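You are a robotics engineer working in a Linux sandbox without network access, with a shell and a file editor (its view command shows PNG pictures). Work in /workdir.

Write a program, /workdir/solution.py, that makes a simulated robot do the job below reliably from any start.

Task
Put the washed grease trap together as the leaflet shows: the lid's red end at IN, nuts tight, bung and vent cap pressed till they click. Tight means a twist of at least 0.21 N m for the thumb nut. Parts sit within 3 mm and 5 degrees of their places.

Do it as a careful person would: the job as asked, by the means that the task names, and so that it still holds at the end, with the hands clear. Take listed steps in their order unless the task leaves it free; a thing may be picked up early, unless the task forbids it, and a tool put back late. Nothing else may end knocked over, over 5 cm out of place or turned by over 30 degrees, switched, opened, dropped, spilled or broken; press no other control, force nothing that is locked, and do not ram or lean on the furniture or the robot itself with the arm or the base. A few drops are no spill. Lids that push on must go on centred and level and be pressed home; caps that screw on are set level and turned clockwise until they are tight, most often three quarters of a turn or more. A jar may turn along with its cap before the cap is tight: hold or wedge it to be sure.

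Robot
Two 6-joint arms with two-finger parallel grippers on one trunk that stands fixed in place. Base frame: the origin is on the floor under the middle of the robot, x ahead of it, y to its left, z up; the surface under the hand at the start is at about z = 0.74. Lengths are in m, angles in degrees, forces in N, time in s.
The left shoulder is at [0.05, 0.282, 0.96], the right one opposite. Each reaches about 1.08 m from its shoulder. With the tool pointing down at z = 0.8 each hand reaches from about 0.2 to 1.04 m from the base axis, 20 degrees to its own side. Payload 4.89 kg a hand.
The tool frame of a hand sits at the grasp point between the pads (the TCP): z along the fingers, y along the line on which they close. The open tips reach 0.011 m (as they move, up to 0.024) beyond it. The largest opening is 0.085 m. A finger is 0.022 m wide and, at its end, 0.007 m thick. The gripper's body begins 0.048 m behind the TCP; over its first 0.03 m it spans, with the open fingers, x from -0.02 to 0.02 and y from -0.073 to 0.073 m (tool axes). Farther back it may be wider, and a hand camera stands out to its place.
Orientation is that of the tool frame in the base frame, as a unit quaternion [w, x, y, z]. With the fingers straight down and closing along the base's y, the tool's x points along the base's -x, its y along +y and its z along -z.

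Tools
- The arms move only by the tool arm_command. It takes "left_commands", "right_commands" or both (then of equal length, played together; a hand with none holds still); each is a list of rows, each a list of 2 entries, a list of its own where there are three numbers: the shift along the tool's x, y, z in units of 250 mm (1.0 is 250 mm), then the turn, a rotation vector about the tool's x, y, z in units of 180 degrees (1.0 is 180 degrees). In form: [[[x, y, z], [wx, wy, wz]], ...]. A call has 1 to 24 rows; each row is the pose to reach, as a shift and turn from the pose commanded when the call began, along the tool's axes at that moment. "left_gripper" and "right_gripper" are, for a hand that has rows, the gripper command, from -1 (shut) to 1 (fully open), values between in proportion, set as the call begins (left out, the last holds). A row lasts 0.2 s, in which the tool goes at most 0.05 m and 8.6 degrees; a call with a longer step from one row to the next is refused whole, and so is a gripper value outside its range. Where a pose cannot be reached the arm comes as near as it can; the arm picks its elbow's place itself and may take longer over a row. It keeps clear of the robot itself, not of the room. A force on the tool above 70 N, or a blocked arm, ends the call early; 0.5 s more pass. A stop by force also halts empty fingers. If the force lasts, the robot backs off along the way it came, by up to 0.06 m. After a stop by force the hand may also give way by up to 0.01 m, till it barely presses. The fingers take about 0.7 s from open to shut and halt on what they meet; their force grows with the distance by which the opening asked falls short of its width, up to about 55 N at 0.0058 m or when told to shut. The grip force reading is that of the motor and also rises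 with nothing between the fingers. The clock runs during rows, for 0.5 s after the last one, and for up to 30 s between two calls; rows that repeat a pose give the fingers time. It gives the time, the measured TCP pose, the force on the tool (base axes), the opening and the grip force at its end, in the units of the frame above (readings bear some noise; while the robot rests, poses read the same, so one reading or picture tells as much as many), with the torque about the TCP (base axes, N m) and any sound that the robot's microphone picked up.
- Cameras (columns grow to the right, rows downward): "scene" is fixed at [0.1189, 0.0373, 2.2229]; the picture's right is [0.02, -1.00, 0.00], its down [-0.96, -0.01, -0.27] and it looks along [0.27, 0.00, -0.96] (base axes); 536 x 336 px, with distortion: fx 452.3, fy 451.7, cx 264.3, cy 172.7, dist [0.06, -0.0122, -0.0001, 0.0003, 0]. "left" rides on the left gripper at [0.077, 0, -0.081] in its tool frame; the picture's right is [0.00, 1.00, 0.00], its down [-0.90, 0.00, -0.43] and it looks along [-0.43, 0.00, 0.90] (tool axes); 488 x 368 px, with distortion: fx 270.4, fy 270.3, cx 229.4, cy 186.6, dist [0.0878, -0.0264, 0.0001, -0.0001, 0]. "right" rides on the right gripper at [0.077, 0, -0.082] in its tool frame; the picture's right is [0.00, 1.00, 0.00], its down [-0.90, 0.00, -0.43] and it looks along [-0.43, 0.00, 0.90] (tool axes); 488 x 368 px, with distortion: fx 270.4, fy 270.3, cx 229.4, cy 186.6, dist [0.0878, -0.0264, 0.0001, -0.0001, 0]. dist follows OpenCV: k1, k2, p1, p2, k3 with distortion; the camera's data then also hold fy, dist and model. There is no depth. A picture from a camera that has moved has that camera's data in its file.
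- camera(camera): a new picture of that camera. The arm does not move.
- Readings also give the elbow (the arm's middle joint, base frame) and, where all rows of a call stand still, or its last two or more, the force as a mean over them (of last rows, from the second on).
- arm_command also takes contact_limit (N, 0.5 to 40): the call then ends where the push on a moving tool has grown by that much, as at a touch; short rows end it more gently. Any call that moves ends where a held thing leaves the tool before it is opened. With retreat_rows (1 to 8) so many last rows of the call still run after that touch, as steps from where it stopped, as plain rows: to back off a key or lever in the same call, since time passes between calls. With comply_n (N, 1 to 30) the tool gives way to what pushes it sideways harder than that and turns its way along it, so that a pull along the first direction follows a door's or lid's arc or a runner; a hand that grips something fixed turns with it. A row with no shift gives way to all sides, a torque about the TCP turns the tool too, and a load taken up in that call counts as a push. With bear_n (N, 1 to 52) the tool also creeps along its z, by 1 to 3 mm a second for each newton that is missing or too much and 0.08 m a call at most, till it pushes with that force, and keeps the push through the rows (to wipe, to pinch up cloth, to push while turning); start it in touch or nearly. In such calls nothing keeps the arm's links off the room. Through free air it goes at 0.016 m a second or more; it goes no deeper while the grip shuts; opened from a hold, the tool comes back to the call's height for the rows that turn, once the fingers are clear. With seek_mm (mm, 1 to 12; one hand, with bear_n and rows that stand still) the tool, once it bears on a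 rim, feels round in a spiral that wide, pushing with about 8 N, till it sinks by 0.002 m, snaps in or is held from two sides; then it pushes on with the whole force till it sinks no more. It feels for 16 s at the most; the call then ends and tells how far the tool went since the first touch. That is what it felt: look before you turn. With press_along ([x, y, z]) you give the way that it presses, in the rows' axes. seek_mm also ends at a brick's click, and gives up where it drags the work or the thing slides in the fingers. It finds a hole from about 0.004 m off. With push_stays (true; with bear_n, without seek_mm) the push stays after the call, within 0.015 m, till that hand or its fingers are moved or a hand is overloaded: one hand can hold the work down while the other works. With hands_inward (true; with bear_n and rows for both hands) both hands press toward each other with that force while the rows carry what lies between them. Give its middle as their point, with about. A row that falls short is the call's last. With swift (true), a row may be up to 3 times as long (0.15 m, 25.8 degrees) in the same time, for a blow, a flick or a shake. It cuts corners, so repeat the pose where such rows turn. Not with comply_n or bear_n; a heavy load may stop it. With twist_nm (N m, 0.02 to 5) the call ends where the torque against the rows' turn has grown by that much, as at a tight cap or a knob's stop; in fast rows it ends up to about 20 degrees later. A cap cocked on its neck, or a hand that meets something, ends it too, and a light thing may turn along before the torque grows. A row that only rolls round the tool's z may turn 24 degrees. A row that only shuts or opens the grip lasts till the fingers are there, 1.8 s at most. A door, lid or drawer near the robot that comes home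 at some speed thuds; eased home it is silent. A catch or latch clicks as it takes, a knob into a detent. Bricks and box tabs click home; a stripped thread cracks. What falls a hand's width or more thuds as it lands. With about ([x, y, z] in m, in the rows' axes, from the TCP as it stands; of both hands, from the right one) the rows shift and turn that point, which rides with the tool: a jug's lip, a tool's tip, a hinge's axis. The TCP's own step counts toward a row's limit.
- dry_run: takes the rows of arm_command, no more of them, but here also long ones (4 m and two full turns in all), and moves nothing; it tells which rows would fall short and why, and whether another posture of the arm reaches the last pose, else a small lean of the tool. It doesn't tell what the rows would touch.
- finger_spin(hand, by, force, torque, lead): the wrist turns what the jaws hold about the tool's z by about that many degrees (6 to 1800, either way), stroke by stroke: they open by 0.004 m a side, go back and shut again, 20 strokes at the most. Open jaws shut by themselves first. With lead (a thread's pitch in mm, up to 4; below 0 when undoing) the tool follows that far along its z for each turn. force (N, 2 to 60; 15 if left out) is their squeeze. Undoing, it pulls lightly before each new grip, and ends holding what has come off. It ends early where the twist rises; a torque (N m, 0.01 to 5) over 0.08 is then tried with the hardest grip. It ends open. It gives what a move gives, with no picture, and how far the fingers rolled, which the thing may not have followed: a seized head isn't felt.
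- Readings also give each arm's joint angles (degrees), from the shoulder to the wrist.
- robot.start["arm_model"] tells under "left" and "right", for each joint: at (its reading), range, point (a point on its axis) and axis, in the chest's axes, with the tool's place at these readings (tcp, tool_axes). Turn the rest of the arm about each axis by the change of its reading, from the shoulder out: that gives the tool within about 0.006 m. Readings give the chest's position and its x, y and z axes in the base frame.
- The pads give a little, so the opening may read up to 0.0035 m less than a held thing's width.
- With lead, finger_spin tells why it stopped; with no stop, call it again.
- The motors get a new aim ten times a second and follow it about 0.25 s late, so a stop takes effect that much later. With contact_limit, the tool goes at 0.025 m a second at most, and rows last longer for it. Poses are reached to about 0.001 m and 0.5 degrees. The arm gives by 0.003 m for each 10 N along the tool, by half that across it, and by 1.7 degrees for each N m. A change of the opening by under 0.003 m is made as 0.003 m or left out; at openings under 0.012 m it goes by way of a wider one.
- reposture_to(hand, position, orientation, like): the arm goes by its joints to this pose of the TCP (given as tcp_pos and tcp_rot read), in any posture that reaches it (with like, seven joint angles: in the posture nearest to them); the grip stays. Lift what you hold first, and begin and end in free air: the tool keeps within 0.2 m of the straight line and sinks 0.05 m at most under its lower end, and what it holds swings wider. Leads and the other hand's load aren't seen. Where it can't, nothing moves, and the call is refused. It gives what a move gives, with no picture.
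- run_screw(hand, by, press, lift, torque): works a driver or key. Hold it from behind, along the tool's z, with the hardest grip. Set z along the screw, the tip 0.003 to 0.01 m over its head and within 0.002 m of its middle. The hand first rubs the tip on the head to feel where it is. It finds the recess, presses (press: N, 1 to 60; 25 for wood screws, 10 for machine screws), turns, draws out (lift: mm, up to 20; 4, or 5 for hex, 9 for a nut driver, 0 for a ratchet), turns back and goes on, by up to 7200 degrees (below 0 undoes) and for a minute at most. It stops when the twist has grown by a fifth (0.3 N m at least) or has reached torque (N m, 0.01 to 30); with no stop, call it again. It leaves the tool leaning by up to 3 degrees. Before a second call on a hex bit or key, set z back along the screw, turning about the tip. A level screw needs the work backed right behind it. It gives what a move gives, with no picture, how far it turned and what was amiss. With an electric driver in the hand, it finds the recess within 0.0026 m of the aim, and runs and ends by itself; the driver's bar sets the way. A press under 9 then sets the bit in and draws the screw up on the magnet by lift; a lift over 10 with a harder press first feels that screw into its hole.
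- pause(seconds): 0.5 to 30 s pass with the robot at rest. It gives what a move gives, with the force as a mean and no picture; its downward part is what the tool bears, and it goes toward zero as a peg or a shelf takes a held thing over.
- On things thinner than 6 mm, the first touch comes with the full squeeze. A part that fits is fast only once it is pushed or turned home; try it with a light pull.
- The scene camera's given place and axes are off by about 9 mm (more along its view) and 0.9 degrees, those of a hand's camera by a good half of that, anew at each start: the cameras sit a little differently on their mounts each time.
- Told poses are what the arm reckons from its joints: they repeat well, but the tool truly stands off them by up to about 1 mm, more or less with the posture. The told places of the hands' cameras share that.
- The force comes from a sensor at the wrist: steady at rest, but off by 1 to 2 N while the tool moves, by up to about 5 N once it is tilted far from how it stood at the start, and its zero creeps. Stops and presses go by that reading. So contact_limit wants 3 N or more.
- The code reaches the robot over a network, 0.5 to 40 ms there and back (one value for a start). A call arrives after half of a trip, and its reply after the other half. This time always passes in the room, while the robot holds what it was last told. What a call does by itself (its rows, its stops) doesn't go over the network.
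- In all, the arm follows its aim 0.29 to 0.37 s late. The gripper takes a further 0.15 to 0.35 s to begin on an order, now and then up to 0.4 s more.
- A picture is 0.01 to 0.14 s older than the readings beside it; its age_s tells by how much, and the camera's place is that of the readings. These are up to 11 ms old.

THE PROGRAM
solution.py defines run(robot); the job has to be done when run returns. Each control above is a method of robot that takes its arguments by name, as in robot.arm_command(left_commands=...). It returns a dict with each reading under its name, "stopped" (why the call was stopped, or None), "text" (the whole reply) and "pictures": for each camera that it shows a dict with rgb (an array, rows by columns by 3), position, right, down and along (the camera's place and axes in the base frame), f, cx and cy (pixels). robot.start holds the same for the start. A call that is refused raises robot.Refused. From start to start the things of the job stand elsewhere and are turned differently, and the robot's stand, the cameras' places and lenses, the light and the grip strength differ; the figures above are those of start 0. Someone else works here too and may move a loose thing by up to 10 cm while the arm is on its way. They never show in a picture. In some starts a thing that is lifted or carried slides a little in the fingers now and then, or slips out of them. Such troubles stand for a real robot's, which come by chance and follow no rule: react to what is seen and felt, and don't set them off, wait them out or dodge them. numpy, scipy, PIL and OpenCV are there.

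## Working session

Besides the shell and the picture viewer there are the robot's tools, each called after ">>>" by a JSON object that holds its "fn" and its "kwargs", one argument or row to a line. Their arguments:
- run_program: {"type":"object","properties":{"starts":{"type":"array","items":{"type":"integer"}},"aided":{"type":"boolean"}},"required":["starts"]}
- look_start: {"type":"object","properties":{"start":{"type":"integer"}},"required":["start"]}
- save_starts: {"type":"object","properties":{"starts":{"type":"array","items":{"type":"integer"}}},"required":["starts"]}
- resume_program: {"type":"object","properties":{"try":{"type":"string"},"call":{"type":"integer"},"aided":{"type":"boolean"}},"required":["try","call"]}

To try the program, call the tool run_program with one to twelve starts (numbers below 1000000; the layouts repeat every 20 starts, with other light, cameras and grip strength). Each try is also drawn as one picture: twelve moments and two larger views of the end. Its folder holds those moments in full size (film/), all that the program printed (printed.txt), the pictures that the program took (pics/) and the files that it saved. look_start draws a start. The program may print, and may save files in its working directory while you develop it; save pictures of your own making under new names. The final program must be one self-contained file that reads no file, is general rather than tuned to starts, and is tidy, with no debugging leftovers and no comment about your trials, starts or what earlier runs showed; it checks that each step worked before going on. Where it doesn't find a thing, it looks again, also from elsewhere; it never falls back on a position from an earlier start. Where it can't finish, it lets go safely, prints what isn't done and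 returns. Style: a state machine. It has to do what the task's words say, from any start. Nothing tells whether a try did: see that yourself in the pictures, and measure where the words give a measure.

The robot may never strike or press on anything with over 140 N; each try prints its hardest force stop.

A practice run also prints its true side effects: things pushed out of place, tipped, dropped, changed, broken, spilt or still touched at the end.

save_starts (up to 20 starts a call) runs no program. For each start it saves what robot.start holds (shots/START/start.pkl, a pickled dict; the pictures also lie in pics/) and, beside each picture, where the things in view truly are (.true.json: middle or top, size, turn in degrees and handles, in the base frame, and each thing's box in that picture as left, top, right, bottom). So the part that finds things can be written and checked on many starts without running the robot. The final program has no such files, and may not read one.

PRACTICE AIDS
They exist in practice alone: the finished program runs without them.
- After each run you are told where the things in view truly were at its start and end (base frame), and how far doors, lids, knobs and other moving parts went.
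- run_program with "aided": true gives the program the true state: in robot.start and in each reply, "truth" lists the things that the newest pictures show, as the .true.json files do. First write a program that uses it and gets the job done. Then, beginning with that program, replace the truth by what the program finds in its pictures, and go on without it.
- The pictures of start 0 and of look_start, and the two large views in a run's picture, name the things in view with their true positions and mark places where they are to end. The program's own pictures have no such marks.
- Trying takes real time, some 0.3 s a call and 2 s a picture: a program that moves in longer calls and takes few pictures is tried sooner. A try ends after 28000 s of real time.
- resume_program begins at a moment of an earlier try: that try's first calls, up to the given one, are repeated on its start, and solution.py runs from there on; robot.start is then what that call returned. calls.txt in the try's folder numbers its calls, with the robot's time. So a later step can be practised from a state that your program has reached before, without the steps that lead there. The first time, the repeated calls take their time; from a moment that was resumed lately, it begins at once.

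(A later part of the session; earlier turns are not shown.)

```bash
cd /workdir && wc -l src/*.py && cat dev/build.sh && ls runs
```

```text
   99 src/10_head.py
  265 src/20_view.py
  167 src/30_parts.py
   77 src/40_search.py
  207 src/50_arm.py
  138 src/60_plan.py
  491 src/70_job.py
 1444 total
#!/bin/bash
cd /workdir; cat src/*.py > solution.py; cp solution.py dev/core.py
for n in "$@"; do [ -f dev/$n.py ] && cat dev/$n.py >> solution.py || cat dev/h_$n.py >> solution.py; done
python3 -c "import ast;ast.parse(open('solution.py').read())"
002_start0
003_start8
004_start0
004_start9
005_start21
005_start22
005_start25
005_start27
005_start30
005_start31
005_start32
005_start34
005_start35
005_start37
006_start0
007_start0
008_start0
009_start20
009_start40
009_start60
009_start80
010_start100
010_start120
010_start140
010_start160
010_start180
010_start20
010_start200
010_start220
010_start240
010_start260
011_start0
```

```bash
cd /workdir && cat src/10_head.py src/20_view.py src/30_parts.py
```

```text
"""Puts the grease trap together with two arms and their hand cameras.

The job is a state machine whose states follow the leaflet: standpipe, hood, weir, baffles,
basket, lid, thumb nuts, bung and vent cap. Each part is found by its colour and outline,
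picked up, measured in the hand, set in by feel and checked before the next one is begun.
Lengths are in metres and angles in degrees unless a name says otherwise.
"""
import enum
import functools
import itertools
from dataclasses import dataclass, replace

import cv2
import numpy as np
from scipy import ndimage
from scipy.optimize import least_squares
from scipy.spatial.transform import Rotation

HANDS = ("left", "right")
UP = np.array([0.0, 0.0, 1.0])
TABLE = 0.74


# ---------------------------------------------------------------------------------------------
# Frames
# ---------------------------------------------------------------------------------------------

def rot(axis, degrees):
    return Rotation.from_euler(axis, degrees, degrees=True).as_matrix()


def wrap(degrees):
    return (degrees + 180.0) % 360.0 - 180.0


def unit(v):
    return v / np.maximum(np.linalg.norm(v, axis=-1, keepdims=True), 1e-12)


class Frame:
    """A rigid placement: origin p and axes R (as columns)."""

    def __init__(self, p=(0.0, 0.0, 0.0), R=None):
        self.p = np.array(p, float)
        self.R = np.eye(3) if R is None else np.array(R, float)

    @classmethod
    def upright(cls, p, yaw=0.0):
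        return cls(p, rot("z", yaw))

    def __matmul__(self, other):
        return Frame(self.p + self.R @ other.p, self.R @ other.R)

    def __call__(self, points):
        return np.asarray(points, float) @ self.R.T + self.p

    def local(self, points):
        return (np.asarray(points, float) - self.p) @ self.R

    def inv(self):
        return Frame(-self.p @ self.R, self.R.T)

    def shifted(self, shift):
        return Frame(self.p + shift, self.R)

    def raised(self, height):
        return self.shifted(height * UP)

    def at_height(self, z):
        return self.raised(z - self.p[2])

    def nudged(self, step):
        """This frame moved by a shift and a rotation vector (radians) along its own axes."""
        return self @ Frame(step[:3], Rotation.from_rotvec(step[3:6]).as_matrix())

    @property
    def yaw(self):
        return float(np.degrees(np.arctan2(self.R[1, 0] - self.R[0, 1], self.R[0, 0] + self.R[1, 1])))

    @property
    def lean(self):
        return float(np.degrees(np.arccos(np.clip(self.R[2, 2], -1.0, 1.0))))


FINGERS_DOWN = Frame(R=np.diag([-1.0, 1.0, -1.0]))
CAMERA_IN_TOOL = Frame((0.077, 0.0, -0.0815), rot("y", -25.5) @ rot("z", 90.0))


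def tool_at(p, yaw=0.0, pitch=0.0, roll=0.0):
    """A downward tool at p; a positive pitch swings the fingers away from the camera's side."""
    return Frame(p, rot("z", yaw) @ rot("y", -pitch) @ rot("x", roll)) @ FINGERS_DOWN


def tool_angles(tool):
    """Yaw, pitch and roll of a tool frame, as tool_at takes them."""
    yaw, pitch, roll = Rotation.from_matrix(tool.R @ FINGERS_DOWN.R).as_euler("ZYX", degrees=True)
    return np.array([yaw, -pitch, roll])


# ---------------------------------------------------------------------------------------------
# Pictures and outline fitting
# ---------------------------------------------------------------------------------------------

GAMMA = 2.2
ANY = np.zeros(3)
BRIGHTER = np.full(3, 1.0 / 3.0)
BLUER = np.array([-0.6, 0.0, 0.6])
LESS_RED = np.array([-0.7, 0.7, 0.0])
DULLER = np.array([-0.7, 0.0, -0.3])


def log_colour(light):
    return np.log(255.0 * light ** (1.0 / GAMMA) + 12.0)


def box_corners(x, y, z):
    return np.array(list(itertools.product(x, y, z)), float)


def finger_tip(width):
    """How far the finger tips reach beyond the TCP at this opening."""
    return 0.0245 - 0.0571 + float(np.sqrt(0.0571 ** 2 - (width / 2.0 - 0.0054) ** 2))


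def finger_hulls(width):
    """Convex pieces of both fingers and their linkages, in the tool frame."""
    half, tip = width / 2.0, finger_tip(width)
    pad = np.vstack([box_corners((-0.011, 0.011), (half, half + 0.008), (tip - 0.04, tip)),
                     box_corners((-0.011, 0.011), (half + 0.015,), (tip - 0.04, tip - 0.006))])
    linkage = np.vstack([box_corners((-0.014, 0.014), (half, half + 0.034), (tip - 0.046,)),
                         box_corners((-0.014, 0.014), (half, half + 0.016), (tip - 0.037,)),
                         box_corners((-0.02, 0.02), (min(half, 0.012), 0.064 + 0.3 * half), (-0.075,))])
    return [piece * (1.0, side, 1.0) for piece in (pad, linkage) for side in (1.0, -1.0)]


class View:
    """One picture of a hand camera. `mount` is the camera's error, shared by all views of an arm."""

    def __init__(self, picture, mount, tool, width):
        self.told = self.told_place(picture)
        self.mount, self.tool, self.width = mount, tool, width
        self.focal = np.array([picture["f"], picture.get("fy", picture["f"])])
        self.centre = np.array([picture["cx"], picture["cy"]]) - 0.5
        self.distortion = np.array(picture.get("dist", np.zeros(5)), float)
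        self.light = cv2.GaussianBlur((np.asarray(picture["rgb"], np.float32) / 255.0) ** GAMMA, (0, 0), 0.6)
        self.free = np.zeros(self.light.shape[:2], np.uint8)
        self.free[3:-3, 3:-3] = 1
        for piece in finger_hulls(width):
            self.hide(tool(piece), 3 if mount.any() else 22)

    @staticmethod
    def told_place(picture):
        u, _, vt = np.linalg.svd(np.array([picture["right"], picture["down"], picture["along"]]).T)
        return Frame(picture["position"], u @ vt)

    @property
    def camera(self):
        return self.told.nudged(self.mount)

    def project(self, points, camera=None):
        q = (camera or self.camera).local(points)
        depth = np.maximum(q[..., 2], 1e-3)
        x, y = q[..., 0] / depth, q[..., 1] / depth
        r2 = np.minimum(x * x + y * y, 2.2)
        k1, k2, p1, p2, k3 = self.distortion
        gain = 1.0 + r2 * (k1 + r2 * (k2 + r2 * k3))
        bent = np.stack([x * (gain + 2.0 * p1 * y + 2.0 * p2 * x) + p2 * r2,
                         y * (gain + 2.0 * p2 * x + 2.0 * p1 * y) + p1 * r2], axis=-1)
        return np.clip(bent * self.focal + self.centre, -5000.0, 5000.0)

    def hide(self, corners, margin=3):
        """Takes the picture of a convex body out of the pixels that count."""
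        pairs = np.array(list(itertools.combinations(range(len(corners)), 2)))
        shares = np.linspace(0.0, 1.0, 5)[:, None, None]
        points = (corners[pairs[:, 0]] * shares + corners[pairs[:, 1]] * (1.0 - shares)).reshape(-1, 3)
        points = points[self.camera.local(points)[:, 2] > 0.01]
        if len(points) > 2:
            hull = cv2.convexHull(np.round(self.project(points)).astype(np.int32))
            cv2.fillConvexPoly(self.free, hull, 0)
            cv2.polylines(self.free, [hull], True, 0, 2 * margin)

    @staticmethod
    def lookup(image, pixels, interpolation=cv2.INTER_LINEAR):
        flat = pixels.reshape(-1, 2).astype(np.float32)
        padded = np.pad(flat, ((0, -len(flat) % 256 + 256), (0, 0))).reshape(-1, 256, 2)
        values = cv2.remap(image, padded, None, interpolation)
        return values.reshape((-1,) + image.shape[2:])[:len(flat)].reshape(pixels.shape[:-1] + image.shape[2:])

    def open_at(self, pixels):
        return self.lookup(self.free, pixels, cv2.INTER_NEAREST) > 0

    def colours(self, points):
        """The logarithmic colours at these points, and which of them are in sight."""
        pixels = self.project(points)
        return log_colour(self.lookup(self.light, pixels)), self.open_at(pixels)


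@dataclass
class Outline:
    """Sample points on the edges of a body, with the edges' direction and the way out of the face.

    `key` tells how the colour changes outward across the edge; it is zero where any change will do.
    """
    points: np.ndarray
    along: np.ndarray
    outward: np.ndarray
    key: np.ndarray

    def __add__(self, other):
        return Outline(*(np.concatenate([a, b]) for a, b in zip(vars(self).values(), vars(other).values())))

    def __getitem__(self, keep):
        return Outline(*(a[keep] for a in vars(self).values()))

    def facing(self, eye):
        """Which samples belong to a wall that the eye sees from outside."""
        return ((eye - self.points) * self.outward).sum(axis=1) > 0.0

    def placed(self, frame):
        return Outline(frame(self.points), self.along @ frame.R.T, self.outward @ frame.R.T, self.key)


def joined(outlines):
    return sum(outlines[1:], outlines[0])


def line(start, end, outward, key=ANY, step=0.004):
    start, end = np.array(start, float), np.array(end, float)
    count = max(2, round(np.linalg.norm(end - start) / step))
    shares = (np.arange(count)[:, None] + 0.5) / count
    return Outline(start + shares * (end - start), np.tile(unit(end - start), (count, 1)),
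                   np.tile(np.array(outward, float), (count, 1)), np.tile(key, (count, 1)))


def rectangle(centre, half_x, half_y, key=ANY, step=0.004, corner=0.002):
    centre = np.array(centre, float)
    sides = []
    for out, depth, reach in (((1, 0, 0), half_x, half_y), ((0, 1, 0), half_y, half_x)):
        for way in (np.array(out, float), -np.array(out, float)):
            span = np.cross(UP, way) * (reach - corner)
            sides.append(line(centre + way * depth - span, centre + way * depth + span, way, key, step))
    return joined(sides)


def circle(centre, radius, key=ANY, count=40):
    angles = np.arange(count) * 2.0 * np.pi / count
    outward = np.stack([np.cos(angles), np.sin(angles), np.zeros(count)], axis=1)
    return Outline(np.array(centre) + radius * outward, np.cross(UP, outward), outward, np.tile(key, (count, 1)))


def flanks(eye, radius, low, high, centre=(0.0, 0.0), key=ANY, step=0.003):
    """The two straight edges that an upright cylinder shows to the eye; none when seen from above."""
    axis = np.array([centre[0], centre[1], 0.0])
    toward = (eye - axis) * (1.0, 1.0, 0.0)
    share = radius / max(np.linalg.norm(toward), 1e-6)
    sides = []
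    for side in (1.0, -1.0):
        out = unit(toward) * min(share, 1.0) + side * np.cross(UP, unit(toward)) * np.sqrt(max(1.0 - share ** 2, 0.0))
        sides.append(line(axis + radius * out + low * UP, axis + radius * out + high * UP, out, key, step))
    both = joined(sides)
    return both[np.full(len(both.key), share < 0.7)]


@dataclass
class Match:
    """Where the edges of an outline were found in one view."""
    view: View
    points: np.ndarray
    normals: np.ndarray
    found: np.ndarray
    weights: np.ndarray

    def misses(self, frame, camera=None):
        return ((self.view.project(frame(self.points), camera) - self.found) * self.normals).sum(axis=1)


def edge_pixels(view, outline):
    """Pixels of an outline given in the base frame, with the picture's normals pointing outward."""
    pixels = view.project(outline.points)
    along = unit(view.project(outline.points + 1e-4 * outline.along) - pixels)
    normals = along[..., ::-1] * (1.0, -1.0)
    outward = view.project(outline.points + 1e-4 * outline.outward) - pixels
    return pixels, normals * np.where((normals * outward).sum(axis=-1, keepdims=True) < 0.0, -1.0, 1.0)


def contrast(change, key):
    """How strongly the logarithm of the colour changes in the way that the key asks for."""
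    return np.where(key.any(axis=-1), (change * key).sum(axis=-1), np.sqrt((change ** 2).mean(axis=-1)))


def match(view, shape, frame, reach):
    """Looks for each edge sample within `reach` pixels across the edge."""
    outline = shape(frame.local(view.camera.p))
    pixels, normals = edge_pixels(view, outline.placed(frame))
    seen = view.open_at(pixels) & view.open_at(pixels + 2.0 * normals) & view.open_at(pixels - 2.0 * normals)
    outline, pixels, normals = outline[seen], pixels[seen], normals[seen]
    offsets = np.arange(-reach - 2.75, reach + 2.8, 0.5)
    spots = pixels[:, None] + offsets[:, None] * normals[:, None]
    sideways = normals[:, None, ::-1] * (1.0, -1.0)
    light = sum(view.lookup(view.light, spots + k * sideways) for k in (-1.4, 0.0, 1.4)) / 3.0
    tone = log_colour(light)
    offsets, rise = offsets[:-3] + 0.75, light[:, 3:] - light[:, :-3]
    strength = np.maximum(contrast(tone[:, 3:] - tone[:, :-3], outline.key[:, None]), 0.0)
    peak = (strength == ndimage.maximum_filter1d(strength, 3, axis=1)) & view.open_at(spots[:, 1:-2])
    merit = peak * np.sqrt(strength) * np.exp(-0.5 * (offsets / (0.8 * reach)) ** 2) * (np.abs(offsets) <= reach)
    row, chosen = np.arange(len(pixels)), np.clip(merit.argmax(axis=1), 3, len(offsets) - 4)
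    weights = np.clip((strength[row, chosen] - 0.02) / 0.05, 0.0, 1.0) * (merit[row, chosen] > 0.0)
    slope = (rise * rise[row, chosen][:, None]).sum(axis=-1)
    best = np.where(np.abs(np.arange(len(offsets)) - chosen[:, None]) <= 2, slope, -1.0).argmax(axis=1)
    before, at, after = slope[row, best - 1], slope[row, best], slope[row, best + 1]
    offset = offsets[best] + 0.25 * np.clip((after - before) / np.maximum(2.0 * at - before - after, 1e-12), -1.0, 1.0)
    return Match(view, outline.points, normals, pixels + offset[:, None] * normals, weights)


@dataclass
class Fit:
    """A body's fitted frame; `score` is the share of its visible edge samples that lie on an edge."""
    frame: Frame
    score: float
    count: int


def leeway(x=0.0, y=0.0, z=0.0, roll=0.0, pitch=0.0, yaw=0.0):
    """How far a fit may take a frame from where it begins, along and about its own axes."""
    return np.array([x, y, z, *np.radians([roll, pitch, yaw])])


def fit(views, shape, frame, freedom, reaches=(8, 5, 3, 2, 2), mount_freedom=None):
    """Fits a shape to the views' edges. With `mount_freedom` the camera's mount error is fitted too."""
    free = freedom > 0.0
    scale = freedom[free] if mount_freedom is None else np.r_[freedom[free], mount_freedom]
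    values = np.zeros(len(scale))
    if mount_freedom is not None:
        values[-6:] = views[0].mount / mount_freedom

    def placed(values):
        step = np.zeros(6)
        step[free] = (values * scale)[:free.sum()]
        return frame.nudged(step)

    def misses(values, matches):
        body = placed(values)
        return np.concatenate([m.misses(body, None if mount_freedom is None
                                        else m.view.told.nudged(values[-6:] * mount_freedom)) for m in matches])

    for reach in reaches:
        matches = [match(view, shape, placed(values), reach) for view in views]
        weights = np.concatenate([m.weights for m in matches])
        if weights.sum() < 6.0:
            return Fit(frame, 0.0, len(weights))
        now = misses(values, matches)
        jacobian = np.stack([(misses(values + 1e-3 * e, matches) - now) / 1e-3 for e in np.eye(len(values))], axis=1)
        step = np.zeros(len(values))
        for width in np.geomspace(reach, 0.2 * reach, 8):
            trust = weights / (1.0 + ((now + jacobian @ step) / width) ** 2) ** 2 / (0.4 * reach) ** 2
            step = -np.linalg.solve((jacobian.T * trust) @ jacobian + np.eye(len(values)),
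                                    (jacobian.T * trust) @ now + values)
        values = values + step
        if mount_freedom is not None:
            views[0].mount[:] = values[-6:] * mount_freedom
    on_edge = weights * (np.abs(misses(values, matches)) < 1.0)
    return Fit(placed(values), float(on_edge.mean()), len(weights))


# ---------------------------------------------------------------------------------------------
# The parts
#
# Each part's frame lies under its middle. Plates and basket have their long side along y; tank
# and lid have x pointing from IN to OUT. An outline function gives the edges that an eye at the
# given point sees, and a stencil lists (tone, weight, points) that mark the part in a picture.
# ---------------------------------------------------------------------------------------------

RIM_TOP, LID_TOP, STUD_TOP = 0.1425, 0.0037, 0.158
STUDS = ((0.11, 0.094), (-0.11, -0.094), (-0.11, 0.094), (0.11, -0.094))
PLATE_HALF, PLATE_TOP, WEIR_TAB, WEIR_SHOULDER = 0.0804, 0.130, 0.0178, 0.0803


def far_side(outline, eye):
    return outline[~outline.facing(eye)]


def near_side(outline, eye):
    return outline[outline.facing(eye)]


def gasket_outline(eye):
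    edges = rectangle((0.0, 0.0, RIM_TOP), 0.1536, 0.1018, BRIGHTER, 0.006)
    edges.points[edges.facing(eye), 2] -= 0.001
    return edges


def seen_through_rim(outline, eye):
    """The part of an outline inside the tank that its walls leave in sight."""
    rise = (RIM_TOP - outline.points[:, 2:]) / (eye[2] - outline.points[:, 2:])
    crossing = outline.points + (eye - outline.points) * rise
    return outline[(np.abs(crossing[:, :2]) < (0.134, 0.079)).all(axis=1) | (rise[:, 0] < 0.0)]


def stub_outline(eye):
    return seen_through_rim(circle((0.095, 0.0, 0.0553), 0.0107, BRIGHTER, 24), eye)


def empty_tank_outline(eye):
    return gasket_outline(eye) + stub_outline(eye)


def lid_outline(eye):
    return joined([rectangle((0.0, 0.0, LID_TOP), 0.1548, 0.103, ANY, 0.008),
                   rectangle((-0.064, -0.0602, LID_TOP), 0.014, 0.014, LESS_RED),
                   rectangle((0.064, -0.0602, LID_TOP), 0.014, 0.014, -BLUER)])


def pipe_outline(eye):
    return (circle((0.0, 0.0, 0.064), 0.0198, -BRIGHTER) + circle((0.0, 0.0, 0.064), 0.0159, BRIGHTER)
            + flanks(eye, 0.02, 0.004, 0.058))


def hood_outline(eye):
    return (far_side(circle((0.0, 0.0, 0.0458), 0.0249), eye) + near_side(circle((0.0, 0.0, 0.0), 0.0247), eye)
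            + flanks(eye, 0.0247, 0.004, 0.04))


def nut_outline(eye):
    return (far_side(circle((0.0, 0.0, 0.016), 0.0129, BLUER), eye) + circle((0.0, 0.0, 0.016), 0.0032, BRIGHTER, 16)
            + near_side(circle((0.0, 0.0, 0.0065), 0.0135, BLUER), eye))


def bung_outline(eye):
    return (far_side(circle((0.0, 0.0, 0.021), 0.023, LESS_RED), eye)
            + near_side(circle((0.0, 0.0, 0.0075), 0.0235, LESS_RED), eye))


def cap_outline(eye):
    return (far_side(circle((0.0, 0.0, 0.024), 0.0126, -BLUER), eye)
            + near_side(circle((0.0, 0.0, 0.0), 0.0122, -BLUER), eye) + flanks(eye, 0.0126, 0.003, 0.021, key=-BLUER))


def ridge(eye, start, end, z, free_ends):
    """A plate's narrow top face from y = start to y = end; it looks thinner from afar."""
    half = 0.0015 * (1.0 - min(abs(eye[2] - z), 0.3))
    sides = [line((side * half, start + 0.002, z), (side * half, end - 0.002, z), (side, 0.0, 0.0), DULLER)
             for side in (1.0, -1.0)]
    return joined(sides + [line((-0.0008, y, z), (0.0008, y, z), (0.0, np.sign(y), 0.0), DULLER, 0.0002)
                           for y in free_ends])


def baffle_outline(eye):
    return ridge(eye, -PLATE_HALF, PLATE_HALF, PLATE_TOP, (-PLATE_HALF, PLATE_HALF))


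def weir_outline(eye):
    edges = ridge(eye, -WEIR_TAB, WEIR_TAB, PLATE_TOP, (-WEIR_TAB, WEIR_TAB))
    shoulders = (ridge(eye, WEIR_TAB + 0.006, PLATE_HALF, WEIR_SHOULDER, (PLATE_HALF,))
                 + ridge(eye, -PLATE_HALF, -WEIR_TAB - 0.006, WEIR_SHOULDER, (-PLATE_HALF,)))
    return edges + shoulders


def basket_outline(eye):
    handle = rectangle((0.0, 0.0, 0.0935), 0.00685, 0.0293, LESS_RED, 0.003)
    handle.points[handle.facing(eye), 2] = 0.0832
    return handle + rectangle((0.0, 0.0, 0.0548), 0.0362, 0.0803, DULLER, 0.005, 0.006)


def ring(radius, z, centre=(0.0, 0.0)):
    return circle((*centre, z), radius, count=12).points


def border(half_x, half_y, z, centre=(0.0, 0.0), step=0.03):
    return rectangle((*centre, z), half_x, half_y, step=step, corner=0.0).points


def stripe(start, end, z):
    return line((0.0, start, z), (0.0, end, z), UP, step=0.005).points


def disc_stencil(tone, radius, z):
    return ((tone, 1.0, np.vstack([ring(0.45 * radius, z), ring(0.75 * radius, z)])),
            (tone, -1.0, ring(1.25 * radius + 0.008, z)))


@dataclass(frozen=True, eq=False)
class Kind:
    """What a kind of part looks like and how it is held."""
    name: str
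    outline: object
    stencil: tuple
    size: tuple                 # half length, half width and height
    period: float = 0.0         # the turn after which it looks the same; 0 for round parts
    foot: float = 0.0           # how high over the table it stands while it waits
    grip_height: float = 0.0    # of the TCP over its foot
    grip_width: float = 0.0
    grip_turn: float = 0.0      # of the tool against the part's frame
    opening: float = 0.0        # of the fingers on their way to it

    @property
    def release_opening(self):
        return self.grip_width + 0.013


TANK = Kind("tank", gasket_outline,
            (("dark", 1.0, border(0.147, 0.095, RIM_TOP)), ("dark", -0.8, border(0.166, 0.114, RIM_TOP))),
            (0.155, 0.103, STUD_TOP), period=180.0)
RACK = Kind("rack", None, (("yellow", 1.0, np.vstack([ring(r, 0.02) for r in np.arange(0.015, 0.07, 0.008)])),),
            (0.075, 0.075, 0.036))
PIPE = Kind("standpipe", pipe_outline,
            (("light", 1.0, ring(0.018, 0.064)), ("light", -0.6, ring(0.009, 0.064)), ("grey", -0.5, ring(0.036, 0.064))),
            (0.02, 0.02, 0.064), grip_height=0.058, grip_width=0.039, opening=0.06)
HOOD = Kind("hood", hood_outline, disc_stencil("grey", 0.025, 0.047) + (("light", -0.5, ring(0.018, 0.047)),),
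            (0.025, 0.025, 0.048), grip_height=0.040, grip_width=0.05, opening=0.07)
WEIR = Kind("weir", weir_outline,
            (("ridge", 0.3, stripe(-0.017, 0.017, PLATE_TOP)), ("ridge", 0.35, stripe(0.024, 0.08, WEIR_SHOULDER)),
             ("ridge", 0.35, stripe(-0.08, -0.024, WEIR_SHOULDER))),
            (0.0015, PLATE_HALF, PLATE_TOP), period=180.0, foot=0.006,
            grip_height=0.122, grip_width=0.003, grip_turn=90.0, opening=0.022)
BAFFLE = replace(WEIR, name="baffle", outline=baffle_outline, stencil=(("ridge", 1.0, stripe(-0.08, 0.08, PLATE_TOP)),))
BASKET = Kind("basket", basket_outline,
              (("red", 1.0, border(0.003, 0.026, 0.092, step=0.008)), ("red", -1.0, border(0.018, 0.042, 0.092, step=0.012)),
               ("grey", 0.3, border(0.03, 0.07, 0.055))),
              (0.0365, 0.0805, 0.095), period=180.0, grip_height=0.094, grip_width=0.014, grip_turn=90.0, opening=0.04)
LID = Kind("lid", lid_outline,
           (("red", 0.35, ring(0.008, LID_TOP, (-0.064, -0.06))), ("blue", 0.35, ring(0.008, LID_TOP, (0.064, -0.06))),
            ("grey", 0.3, border(0.145, 0.093, LID_TOP)), ("grey", -0.3, border(0.168, 0.116, LID_TOP))),
           (0.155, 0.103, 0.049), period=360.0, grip_height=0.046, grip_width=0.016, opening=0.045)
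NUT = Kind("thumb nut", nut_outline, disc_stencil("yellow", 0.013, 0.016),
           (0.014, 0.014, 0.016), grip_height=0.027, grip_width=0.027, opening=0.045)
BUNG = Kind("bung", bung_outline, disc_stencil("red", 0.023, 0.021),
            (0.024, 0.024, 0.021), grip_height=0.031, grip_width=0.047, opening=0.068)
CAP = Kind("vent cap", cap_outline, disc_stencil("blue", 0.0125, 0.024),
           (0.013, 0.013, 0.025), grip_height=0.029, grip_width=0.0255, opening=0.045)
```

```bash
cd /workdir && cat src/40_search.py src/50_arm.py
```

```text
# ---------------------------------------------------------------------------------------------
# Searching pictures for parts
# ---------------------------------------------------------------------------------------------

WORK_AREA = np.array([[0.16, -0.50], [0.95, 0.78]])


def ramp(value, low, high):
    return np.clip((value - low) / (high - low), 0.0, 1.0)


def tone_pictures(view):
    """How far each pixel has each of the tones that stencils ask for, judged against the table's colour."""
    colour = log_colour(view.light)
    sample = colour[view.free > 0][::7]
    blueness = sample[:, 2] - sample[:, 0]
    r, g, b = np.moveaxis(colour - np.median(sample[blueness > 0.6 * np.percentile(blueness, 90)], axis=0), -1, 0)
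    red, yellow = ramp(r - g, 0.5, 0.75), ramp(1.5 * g - b - 0.5 * r, 0.25, 0.6)
    grey = ramp(r - b, 0.1, 0.22) * (1.0 - red) * (1.0 - yellow)
    whiteness = np.minimum(r, b + 0.3)
    thin = cv2.morphologyEx(whiteness, cv2.MORPH_TOPHAT, cv2.getStructuringElement(cv2.MORPH_ELLIPSE, (9, 9)))
    return {"red": red, "yellow": yellow, "blue": ramp(b - r, 0.15, 0.35), "grey": grey,
            "table": ramp(-np.abs(r - b), -0.2, -0.12),
            "dark": ramp(-g, 0.15, 0.45) * ramp(r - b, 0.0, 0.15), "light": grey * ramp(r, 0.3, 0.55),
            "ridge": cv2.dilate(ramp(thin, 0.06, 0.2), np.ones((2, 2), np.uint8))}


class Search:
    """Slides stencils over a part of the table, on which the views' tones are laid out by height."""

    def __init__(self, views, area=WORK_AREA, pixel=0.003):
        self.views, self.pixel = views, pixel
        self.tones = [tone_pictures(view) for view in views]
        self.x, self.y = np.meshgrid(*(np.arange(low, high, pixel) for low, high in area.T), indexing="ij")
        self.layers = {}

    def layer(self, tone, z):
        if (tone, z) not in self.layers:
            points = np.stack([self.x, self.y, np.full_like(self.x, z)], axis=-1)
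            total, count = np.zeros(self.x.shape, np.float32), np.zeros(self.x.shape, np.float32)
            for view, tones in zip(self.views, self.tones):
                pixels = view.project(points)
                seen = view.open_at(pixels)
                total += seen * view.lookup(tones[tone], pixels)
                count += seen
            self.layers[tone, z] = total / np.maximum(count, 1.0)
        return self.layers[tone, z]

    def places(self, kind, least, count=6, level=None, turn=3.0):
        """The best places for this kind of part, as (score, frame), the best first."""
        level = TABLE + kind.foot if level is None else level
        rows, columns = self.x.shape
        pad = int(0.25 / self.pixel)
        layers = [np.pad(self.layer(tone, round(level + points[0, 2], 4)), pad) for tone, _, points in kind.stencil]
        best, best_yaw = np.zeros((rows, columns), np.float32), np.zeros((rows, columns))
        for yaw in np.arange(0.0, max(kind.period, turn), turn):
            score = np.zeros_like(best)
            for layer, (_, weight, points) in zip(layers, kind.stencil):
                shifts = np.round((points @ rot("z", yaw).T)[:, :2] / self.pixel).astype(int) + pad
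                score += weight / len(shifts) * sum(layer[i:i + rows, j:j + columns] for i, j in shifts)
            best_yaw[score > best] = yaw
            best = np.maximum(best, score)
        found = []
        while len(found) < count and best.max() > least:
            cell = np.unravel_index(best.argmax(), best.shape)
            frame = Frame.upright((self.x[cell], self.y[cell], level), best_yaw[cell])
            found.append((float(best[cell]), frame))
            local = frame.local(np.stack([self.x, self.y, self.x], axis=-1))
            best[(np.abs(local[..., :2]) < np.array(kind.size[:2]) + 0.012).all(axis=-1)] = 0.0
        return found


def settle_on(views, kind, frame, reaches=(8, 5, 3, 2, 2)):
    """Fits a part that stands level, from a place that is right to some millimetres."""
    return fit(views, kind.outline, frame, leeway(0.006, 0.006, yaw=2.0 if kind.period else 0.0), reaches)


# ---------------------------------------------------------------------------------------------
# Arms
# ---------------------------------------------------------------------------------------------

FULL_OPEN = 0.085
ROW_SHIFT, ROW_TURN, ROWS_PER_CALL = 0.045, 8.0, 24
PARKING = {"left": tool_at((0.30, 0.42, 1.2)), "right": tool_at((0.30, -0.45, 1.2))}


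class Setback(Exception):
    """A step did not go as planned; the state machine decides how to go on."""


class Dropped(Setback):
    """The part has left the fingers."""


class Chain:
    """The kinematics of one arm, to judge reach before moving."""

    def __init__(self, model, chest):
        used = [i for i, (low, high) in enumerate(model["range"]) if high > low]
        self.rest = np.array(model["at"])[used]
        self.range = np.array(model["range"])[used]
        self.points = chest(np.array(model["point"])[used])
        self.axes = unit(np.array(model["axis"])[used]) @ chest.R.T
        self.tool = chest @ Frame(model["tcp"], np.array(model["tool_axes"]).T)
        self.base = self.points[0]
        self.offset = float((self.tool.p - self.base) @ self.axes[1])
        self.wrist_length = float((self.tool.p - self.points[4]) @ self.tool.R[:, 2])
        self.rest_heading = self.heading(self.tool)

    def heading(self, tool):
        """The direction in which the arm points from its base when the tool stands so."""
        dx, dy = (tool.p - self.wrist_length * tool.R[:, 2] - self.base)[:2]
        side = np.clip(self.offset / max(np.hypot(dx, dy), 1e-6), -1.0, 1.0)
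        return float(np.degrees(np.arctan2(dy, dx) - np.arcsin(side)))

    def forward(self, joints):
        turns = Rotation.from_rotvec(self.axes * np.radians(joints - self.rest)[:, None]).as_matrix()
        link, points, axes = Frame(), [], []
        for turn, point, axis in zip(turns, self.points, self.axes):
            points.append(link(point))
            axes.append(link.R @ axis)
            link = link @ Frame(point - turn @ point, turn)
        return link @ self.tool, np.array(points), np.array(axes)

    def solve(self, tool):
        """Joint angles for this tool frame in the arm's usual posture, or None."""
        joints = self.rest.copy()
        swing = self.heading(tool) - self.rest_heading
        joints[0] += swing * np.sign(self.axes[0, 2])
        joints[5] += wrap(tool_angles(tool)[0] - tool_angles(self.tool)[0] - swing) * np.sign(self.axes[5, 2])
        for _ in range(25):
            now, points, axes = self.forward(joints)
            error = np.r_[tool.p - now.p, Rotation.from_matrix(tool.R @ now.R.T).as_rotvec()]
            if np.abs(error).max() < 5e-4:
                joints[5] = wrap(joints[5])
                return joints
            jacobian = np.vstack([np.cross(axes, now.p - points).T, axes.T])
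            step = np.linalg.solve(jacobian.T @ jacobian + 1e-5 * np.eye(6), jacobian.T @ error)
            joints += np.degrees(step) * min(1.0, 0.5 / np.abs(step).max())
            joints[2] = max(joints[2], self.range[2, 0])
        return None

    def margin(self, tool):
        """How many degrees the nearest joint is from its end or from a stretched or aligned posture."""
        joints = self.solve(tool)
        if joints is None:
            return -1.0
        to_end = np.minimum(joints - self.range[:, 0], self.range[:, 1] - joints)
        to_end[2] = min(to_end[2], joints[2] - 12.0)
        to_end[4] = min(joints[4] - 25.0, 155.0 - joints[4])
        return float(to_end.min())


class Arm:
    """One arm with its gripper and camera. `tool` is the pose that it was last told to hold."""

    def __init__(self, robot, name, chest):
        self.robot, self.name = robot, name
        self.chain = Chain(robot.start["arm_model"][name], chest)
        self.reading = robot.start
        self.tool = self.measured
        self.camera_in_tool = self.tool.inv() @ View.told_place(robot.start["pictures"][name])
        self.mount = np.zeros(6)
        self.sounds = ""

    @property
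    def measured(self):
        w, x, y, z = self.reading[f"{self.name}_tcp_rot"]
        return Frame(self.reading[f"{self.name}_tcp_pos"], Rotation.from_quat([x, y, z, w]).as_matrix())

    @property
    def width(self):
        return self.reading[f"{self.name}_width"]

    @property
    def load(self):
        """The force on the tool and the torque about the TCP."""
        return np.array([self.reading[f"{self.name}_contact_force"], self.reading[f"{self.name}_wrist_torque"]])

    def take_in(self, reading):
        self.reading = reading
        self.sounds += f" {reading.get('heard', '')}"

    def path(self, start, goal, step=ROW_SHIFT, turn=ROW_TURN):
        """Poses along a straight line that turn the way the wrist has room for."""
        ends = []
        for tool in (start, goal):
            angles = tool_angles(tool)
            heading = self.chain.heading(tool)
            angles[0] = heading + wrap(angles[0] - heading)
            ends.append(angles)
        change = ends[1] - ends[0]
        if abs(wrap(change[0])) < 3.0:
            change[0] = wrap(change[0])
        count = int(np.ceil(max(np.linalg.norm(goal.p - start.p) / step, np.linalg.norm(change) / turn, 1.0)))
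        return [tool_at(start.p + (goal.p - start.p) * k / count, *(ends[0] + change * k / count))
                for k in range(1, count + 1)]

    def route(self, goals, step=ROW_SHIFT, turn=ROW_TURN):
        poses = [self.tool]
        for goal in goals:
            poses += self.path(poses[-1], goal, step, turn)
        return poses[1:]

    def rows(self, poses):
        steps = [self.tool.inv() @ pose for pose in poses]
        return [[(step.p / 0.25).tolist(), (Rotation.from_matrix(step.R).as_rotvec() / np.pi).tolist()]
                for step in steps]

    def follow(self, poses, opening=None, **options):
        """Plays the poses. Tells whether the touch asked for ended them; any other stop is a setback."""
        if opening is not None:
            options[f"{self.name}_gripper"] = float(np.clip(2.0 * opening / FULL_OPEN - 1.0, -1.0, 1.0))
        for first in range(0, len(poses), ROWS_PER_CALL):
            part = poses[first:first + ROWS_PER_CALL]
            self.take_in(self.robot.arm_command(**{f"{self.name}_commands": self.rows(part)}, **options))
            stop = self.reading["stopped"]
            short = np.linalg.norm(self.measured.p - part[-1].p) > 0.012 and "bear_n" not in options
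            self.tool = self.measured if stop or short or "bear_n" in options else part[-1]
            if stop and "left the tool" in stop:
                raise Dropped("it slipped out of the fingers")
            if stop and "as much as was asked" in stop:
                return True
            if stop or short:
                raise Setback(stop or f"the {self.name} arm fell short of its aim")
        return False

    def move(self, *goals, step=ROW_SHIFT, turn=ROW_TURN, opening=None):
        self.follow(self.route(goals, step, turn), opening)

    def reach(self, *goals, within=0.002, step=ROW_SHIFT, turn=ROW_TURN, opening=None):
        """Moves, comes to rest and makes up for what is missing to the last goal."""
        goal = goals[-1]
        self.follow(self.route(goals, step, turn) + [goal] * 2, opening)
        for _ in range(3):
            miss = goal.inv() @ self.measured
            if max(np.linalg.norm(miss.p), 0.15 * Rotation.from_matrix(miss.R).magnitude()) < within:
                return
            self.tool = self.measured
            self.follow(self.route([goal]) + [goal] * 2)

    def feel_down(self, z, limit):
        """Goes straight down to this height of the TCP; tells whether a touch ended it earlier."""
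        return self.follow(self.route([self.tool.at_height(z)]), contact_limit=limit)

    def bear(self, force, rows=5):
        self.follow([self.tool] * rows, bear_n=force)

    def set_fingers(self, opening):
        self.follow([self.tool], opening)

    def rise(self, z, **options):
        if self.tool.p[2] < z:
            self.move(self.tool.at_height(z), **options)

    def spin(self, degrees, torque, lead):
        self.take_in(self.robot.finger_spin(hand=self.name, by=degrees, torque=torque, lead=lead))
        self.tool = self.measured
        return self.reading["stopped"]

    def can_follow(self, goals):
        """Asks the robot whether the way through these poses is within reach and clear of itself."""
        poses = self.route(goals, 0.2, 60.0)[:ROWS_PER_CALL]
        answer = self.robot.dry_run(**{f"{self.name}_commands": self.rows(poses)})
        return not any("fall short" in key for key in answer)

    def look(self):
        """A picture from where the hand stands still."""
        picture = self.robot.camera(camera=self.name)["pictures"][self.name]
        return View(picture, self.mount, View.told_place(picture) @ self.camera_in_tool.inv(), self.width)

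    def viewpoint(self, target, distance, yaw, pitch=0.0):
        """A tool pose within reach from which the camera sees the target clear of the fingers, or None."""
        sight = rot("y", -13.0)[:, 2]
        heading = self.chain.heading(tool_at(target))
        for lean in range(0, 50, 10):
            tool = tool_at((0.0, 0.0, 0.0), heading + yaw, pitch)
            tool = tool.shifted(-tool(CAMERA_IN_TOOL.p + sight * (distance + 0.002 * lean)))
            tool = Frame(target, rot("z", heading) @ rot("y", -lean) @ rot("z", -heading)) @ tool
            if self.chain.margin(tool) > 8.0:
                return tool
        return None
```

```bash
cd /workdir && cat src/60_plan.py
```

```text
# ---------------------------------------------------------------------------------------------
# Choosing a hand and a grip
# ---------------------------------------------------------------------------------------------

PITCHES = (0.0, 10.0, -10.0, 20.0, -20.0, 30.0, -30.0, 40.0, -40.0)
CARRY_CLEARANCE = 0.21
HOVER = 0.07


@dataclass(eq=False)
class Thing:
    kind: Kind
    frame: Frame

    def corners(self):
        half_x, half_y, height = self.kind.size
        return self.frame(box_corners((-half_x, half_x), (-half_y, half_y), (0.0, height)))

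    def blocks(self):
        """Boxes that make up the thing, as (middle, half size) in its own frame."""
        half_x, half_y, height = self.kind.size
        if self.kind is not TANK:
            return [((0.0, 0.0, height / 2.0), (half_x, half_y, height / 2.0))]
        blocks = [((x, y, 0.15), (0.003, 0.003, 0.008)) for x, y in STUDS]
        for side in (1.0, -1.0):
            blocks += [((side * 0.139, 0.0, 0.07), (0.002, 0.086, 0.07)), ((0.0, side * 0.084, 0.07), (0.141, 0.002, 0.07)),
                       ((side * 0.146, 0.0, 0.139), (0.009, 0.103, 0.004)), ((0.0, side * 0.0925, 0.139), (0.155, 0.0105, 0.004)),
                       ((side * 0.155, 0.0, 0.065), (0.015, 0.02, 0.065))]
        return blocks

    def gap(self, points):
        """The least distance of the points from this thing."""
        local = self.frame.local(points)
        if not self.kind.period:
            local = np.stack([np.hypot(local[:, 0], local[:, 1]), np.zeros(len(local)), local[:, 2]], axis=1)
        return min(float(np.linalg.norm(np.maximum(np.abs(local - middle) - half, 0.0), axis=1).min())
                   for middle, half in self.blocks())

    def covers(self, point, margin=0.0):
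        return bool((np.abs(self.frame.local(point)[:2]) < np.array(self.kind.size[:2]) + margin).all())


@functools.cache
def gripper_points(opening):
    """Points on the fingers, the gripper's body, the wrist and the camera, in the tool frame."""
    bodies = finger_hulls(opening) + [box_corners((-0.056, -0.031), (-0.018, 0.018), (-0.125, -0.085)),
                                      box_corners((0.03, 0.1), (-0.025, 0.025), (-0.12, -0.084))]
    shares = np.linspace(0.0, 1.0, 6)[:, None]
    points = [a + (b - a) * shares for body in bodies for a, b in itertools.combinations(body, 2)]
    points += [circle((0.0, 0.0, -z), 0.04 if z < 0.16 else 0.05, count=24).points for z in np.arange(0.103, 0.3, 0.01)]
    points = np.vstack(points)
    return points[np.unique(np.round(points / 0.004), axis=0, return_index=True)[1]]


def carry_height(kind):
    """The TCP's height at which a held part passes over the others; the wide lid also clears the leaflet."""
    return TABLE + (0.29 if kind is LID else CARRY_CLEARANCE) + kind.grip_height


def strain(arm, kind, tool, opening, others):
    """How awkward it is to come down to this tool frame from above; infinite where it can't be done."""
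    points = tool(gripper_points(opening))
    near = [thing for thing in others if np.linalg.norm((thing.frame.p - tool.p)[:2]) < 0.45]
    gap = min([thing.gap(points + rise * UP) for thing in near for rise in (0.0, 0.015, 0.03, 0.06, 0.1)], default=1.0)
    if gap < 0.004 or points[:, 2].min() < TABLE + 0.0015:
        return np.inf
    margin = min(arm.chain.margin(tool), arm.chain.margin(tool.at_height(max(carry_height(kind), tool.p[2]))))
    if margin < 4.0:
        return np.inf
    twist = abs(wrap(tool_angles(tool)[0] - arm.chain.heading(tool)))
    return twist / 20.0 + 0.7 * max(18.0 - margin, 0.0) + 1500.0 * max(0.012 - gap, 0.0)


def grip_on(thing, yaw, pitch):
    return tool_at(thing.frame((0.0, 0.0, thing.kind.grip_height)), yaw, pitch)


def turns_of(kind):
    """The turns about its upright axis under which a part counts as the same."""
    return np.arange(0.0, 360.0, kind.period or 15.0)


def best_release(arm, kind, held, seat, others, turns=None):
    """The least strain and the part's frame for putting the held part at its seat."""
    frames = [seat @ Frame.upright((0.0, 0.0, 0.0), turn) for turn in (turns_of(kind) if turns is None else turns)]
    costs = [strain(arm, kind, frame @ held.inv(), kind.release_opening, others) for frame in frames]
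    return min(costs), frames[int(np.argmin(costs))]


@dataclass
class Plan:
    cost: float
    arm: Arm
    yaw: float
    pitch: float
    release: Frame


def plans(arms, thing, seat, others, turns=None):
    """The ways to take a thing and put it at its seat, the easiest first."""
    kind, found = thing.kind, []
    yaws = thing.frame.yaw + kind.grip_turn + np.arange(0.0, 360.0, 180.0 if kind.period else 15.0)
    for pitch in PITCHES:
        if any(plan.cost < 0.8 * abs(pitch) for plan in found):
            break
        for arm in arms:
            grips = sorted((strain(arm, kind, grip_on(thing, yaw, pitch), kind.opening, others), yaw) for yaw in yaws)
            for cost, yaw in grips[:2 if kind.period else 1]:
                if np.isfinite(cost):
                    upright = thing.frame if kind.period else Frame.upright(thing.frame.p, yaw)
                    held = grip_on(thing, yaw, pitch).inv() @ upright
                    more, release = best_release(arm, kind, held, seat, others, turns)
                    far = np.linalg.norm((thing.frame.p - arm.chain.base)[:2])
                    found.append(Plan(cost + more + 0.8 * abs(pitch) + 4.0 * far, arm, yaw, pitch, release))
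    return sorted((plan for plan in found if np.isfinite(plan.cost)), key=lambda plan: plan.cost)


def fingertip(pitch, opening):
    """The point of the tool that touches a level top first."""
    return np.array([0.011 * np.sign(pitch), 0.0, finger_tip(opening)])


def touch_plan(arms, kind, point, opening, yaws, others, pitches=PITCHES, offset=fingertip):
    """An arm and a tool frame that bring the fingers to a point from above; the first arm is preferred."""
    options = []
    for pitch in pitches:
        if any(cost < 0.8 * abs(pitch) for cost, _, _ in options):
            break
        for rank, arm in enumerate(arms):
            for yaw in yaws:
                tool = tool_at(point, yaw, pitch) @ Frame(-offset(pitch, opening))
                options.append((strain(arm, kind, tool, opening, others) + 0.8 * abs(pitch) + 10.0 * rank, arm, tool))
    cost, arm, tool = min(options, key=lambda option: option[0])
    if not np.isfinite(cost):
        raise Setback("neither hand can come down on it")
    return arm, tool
```

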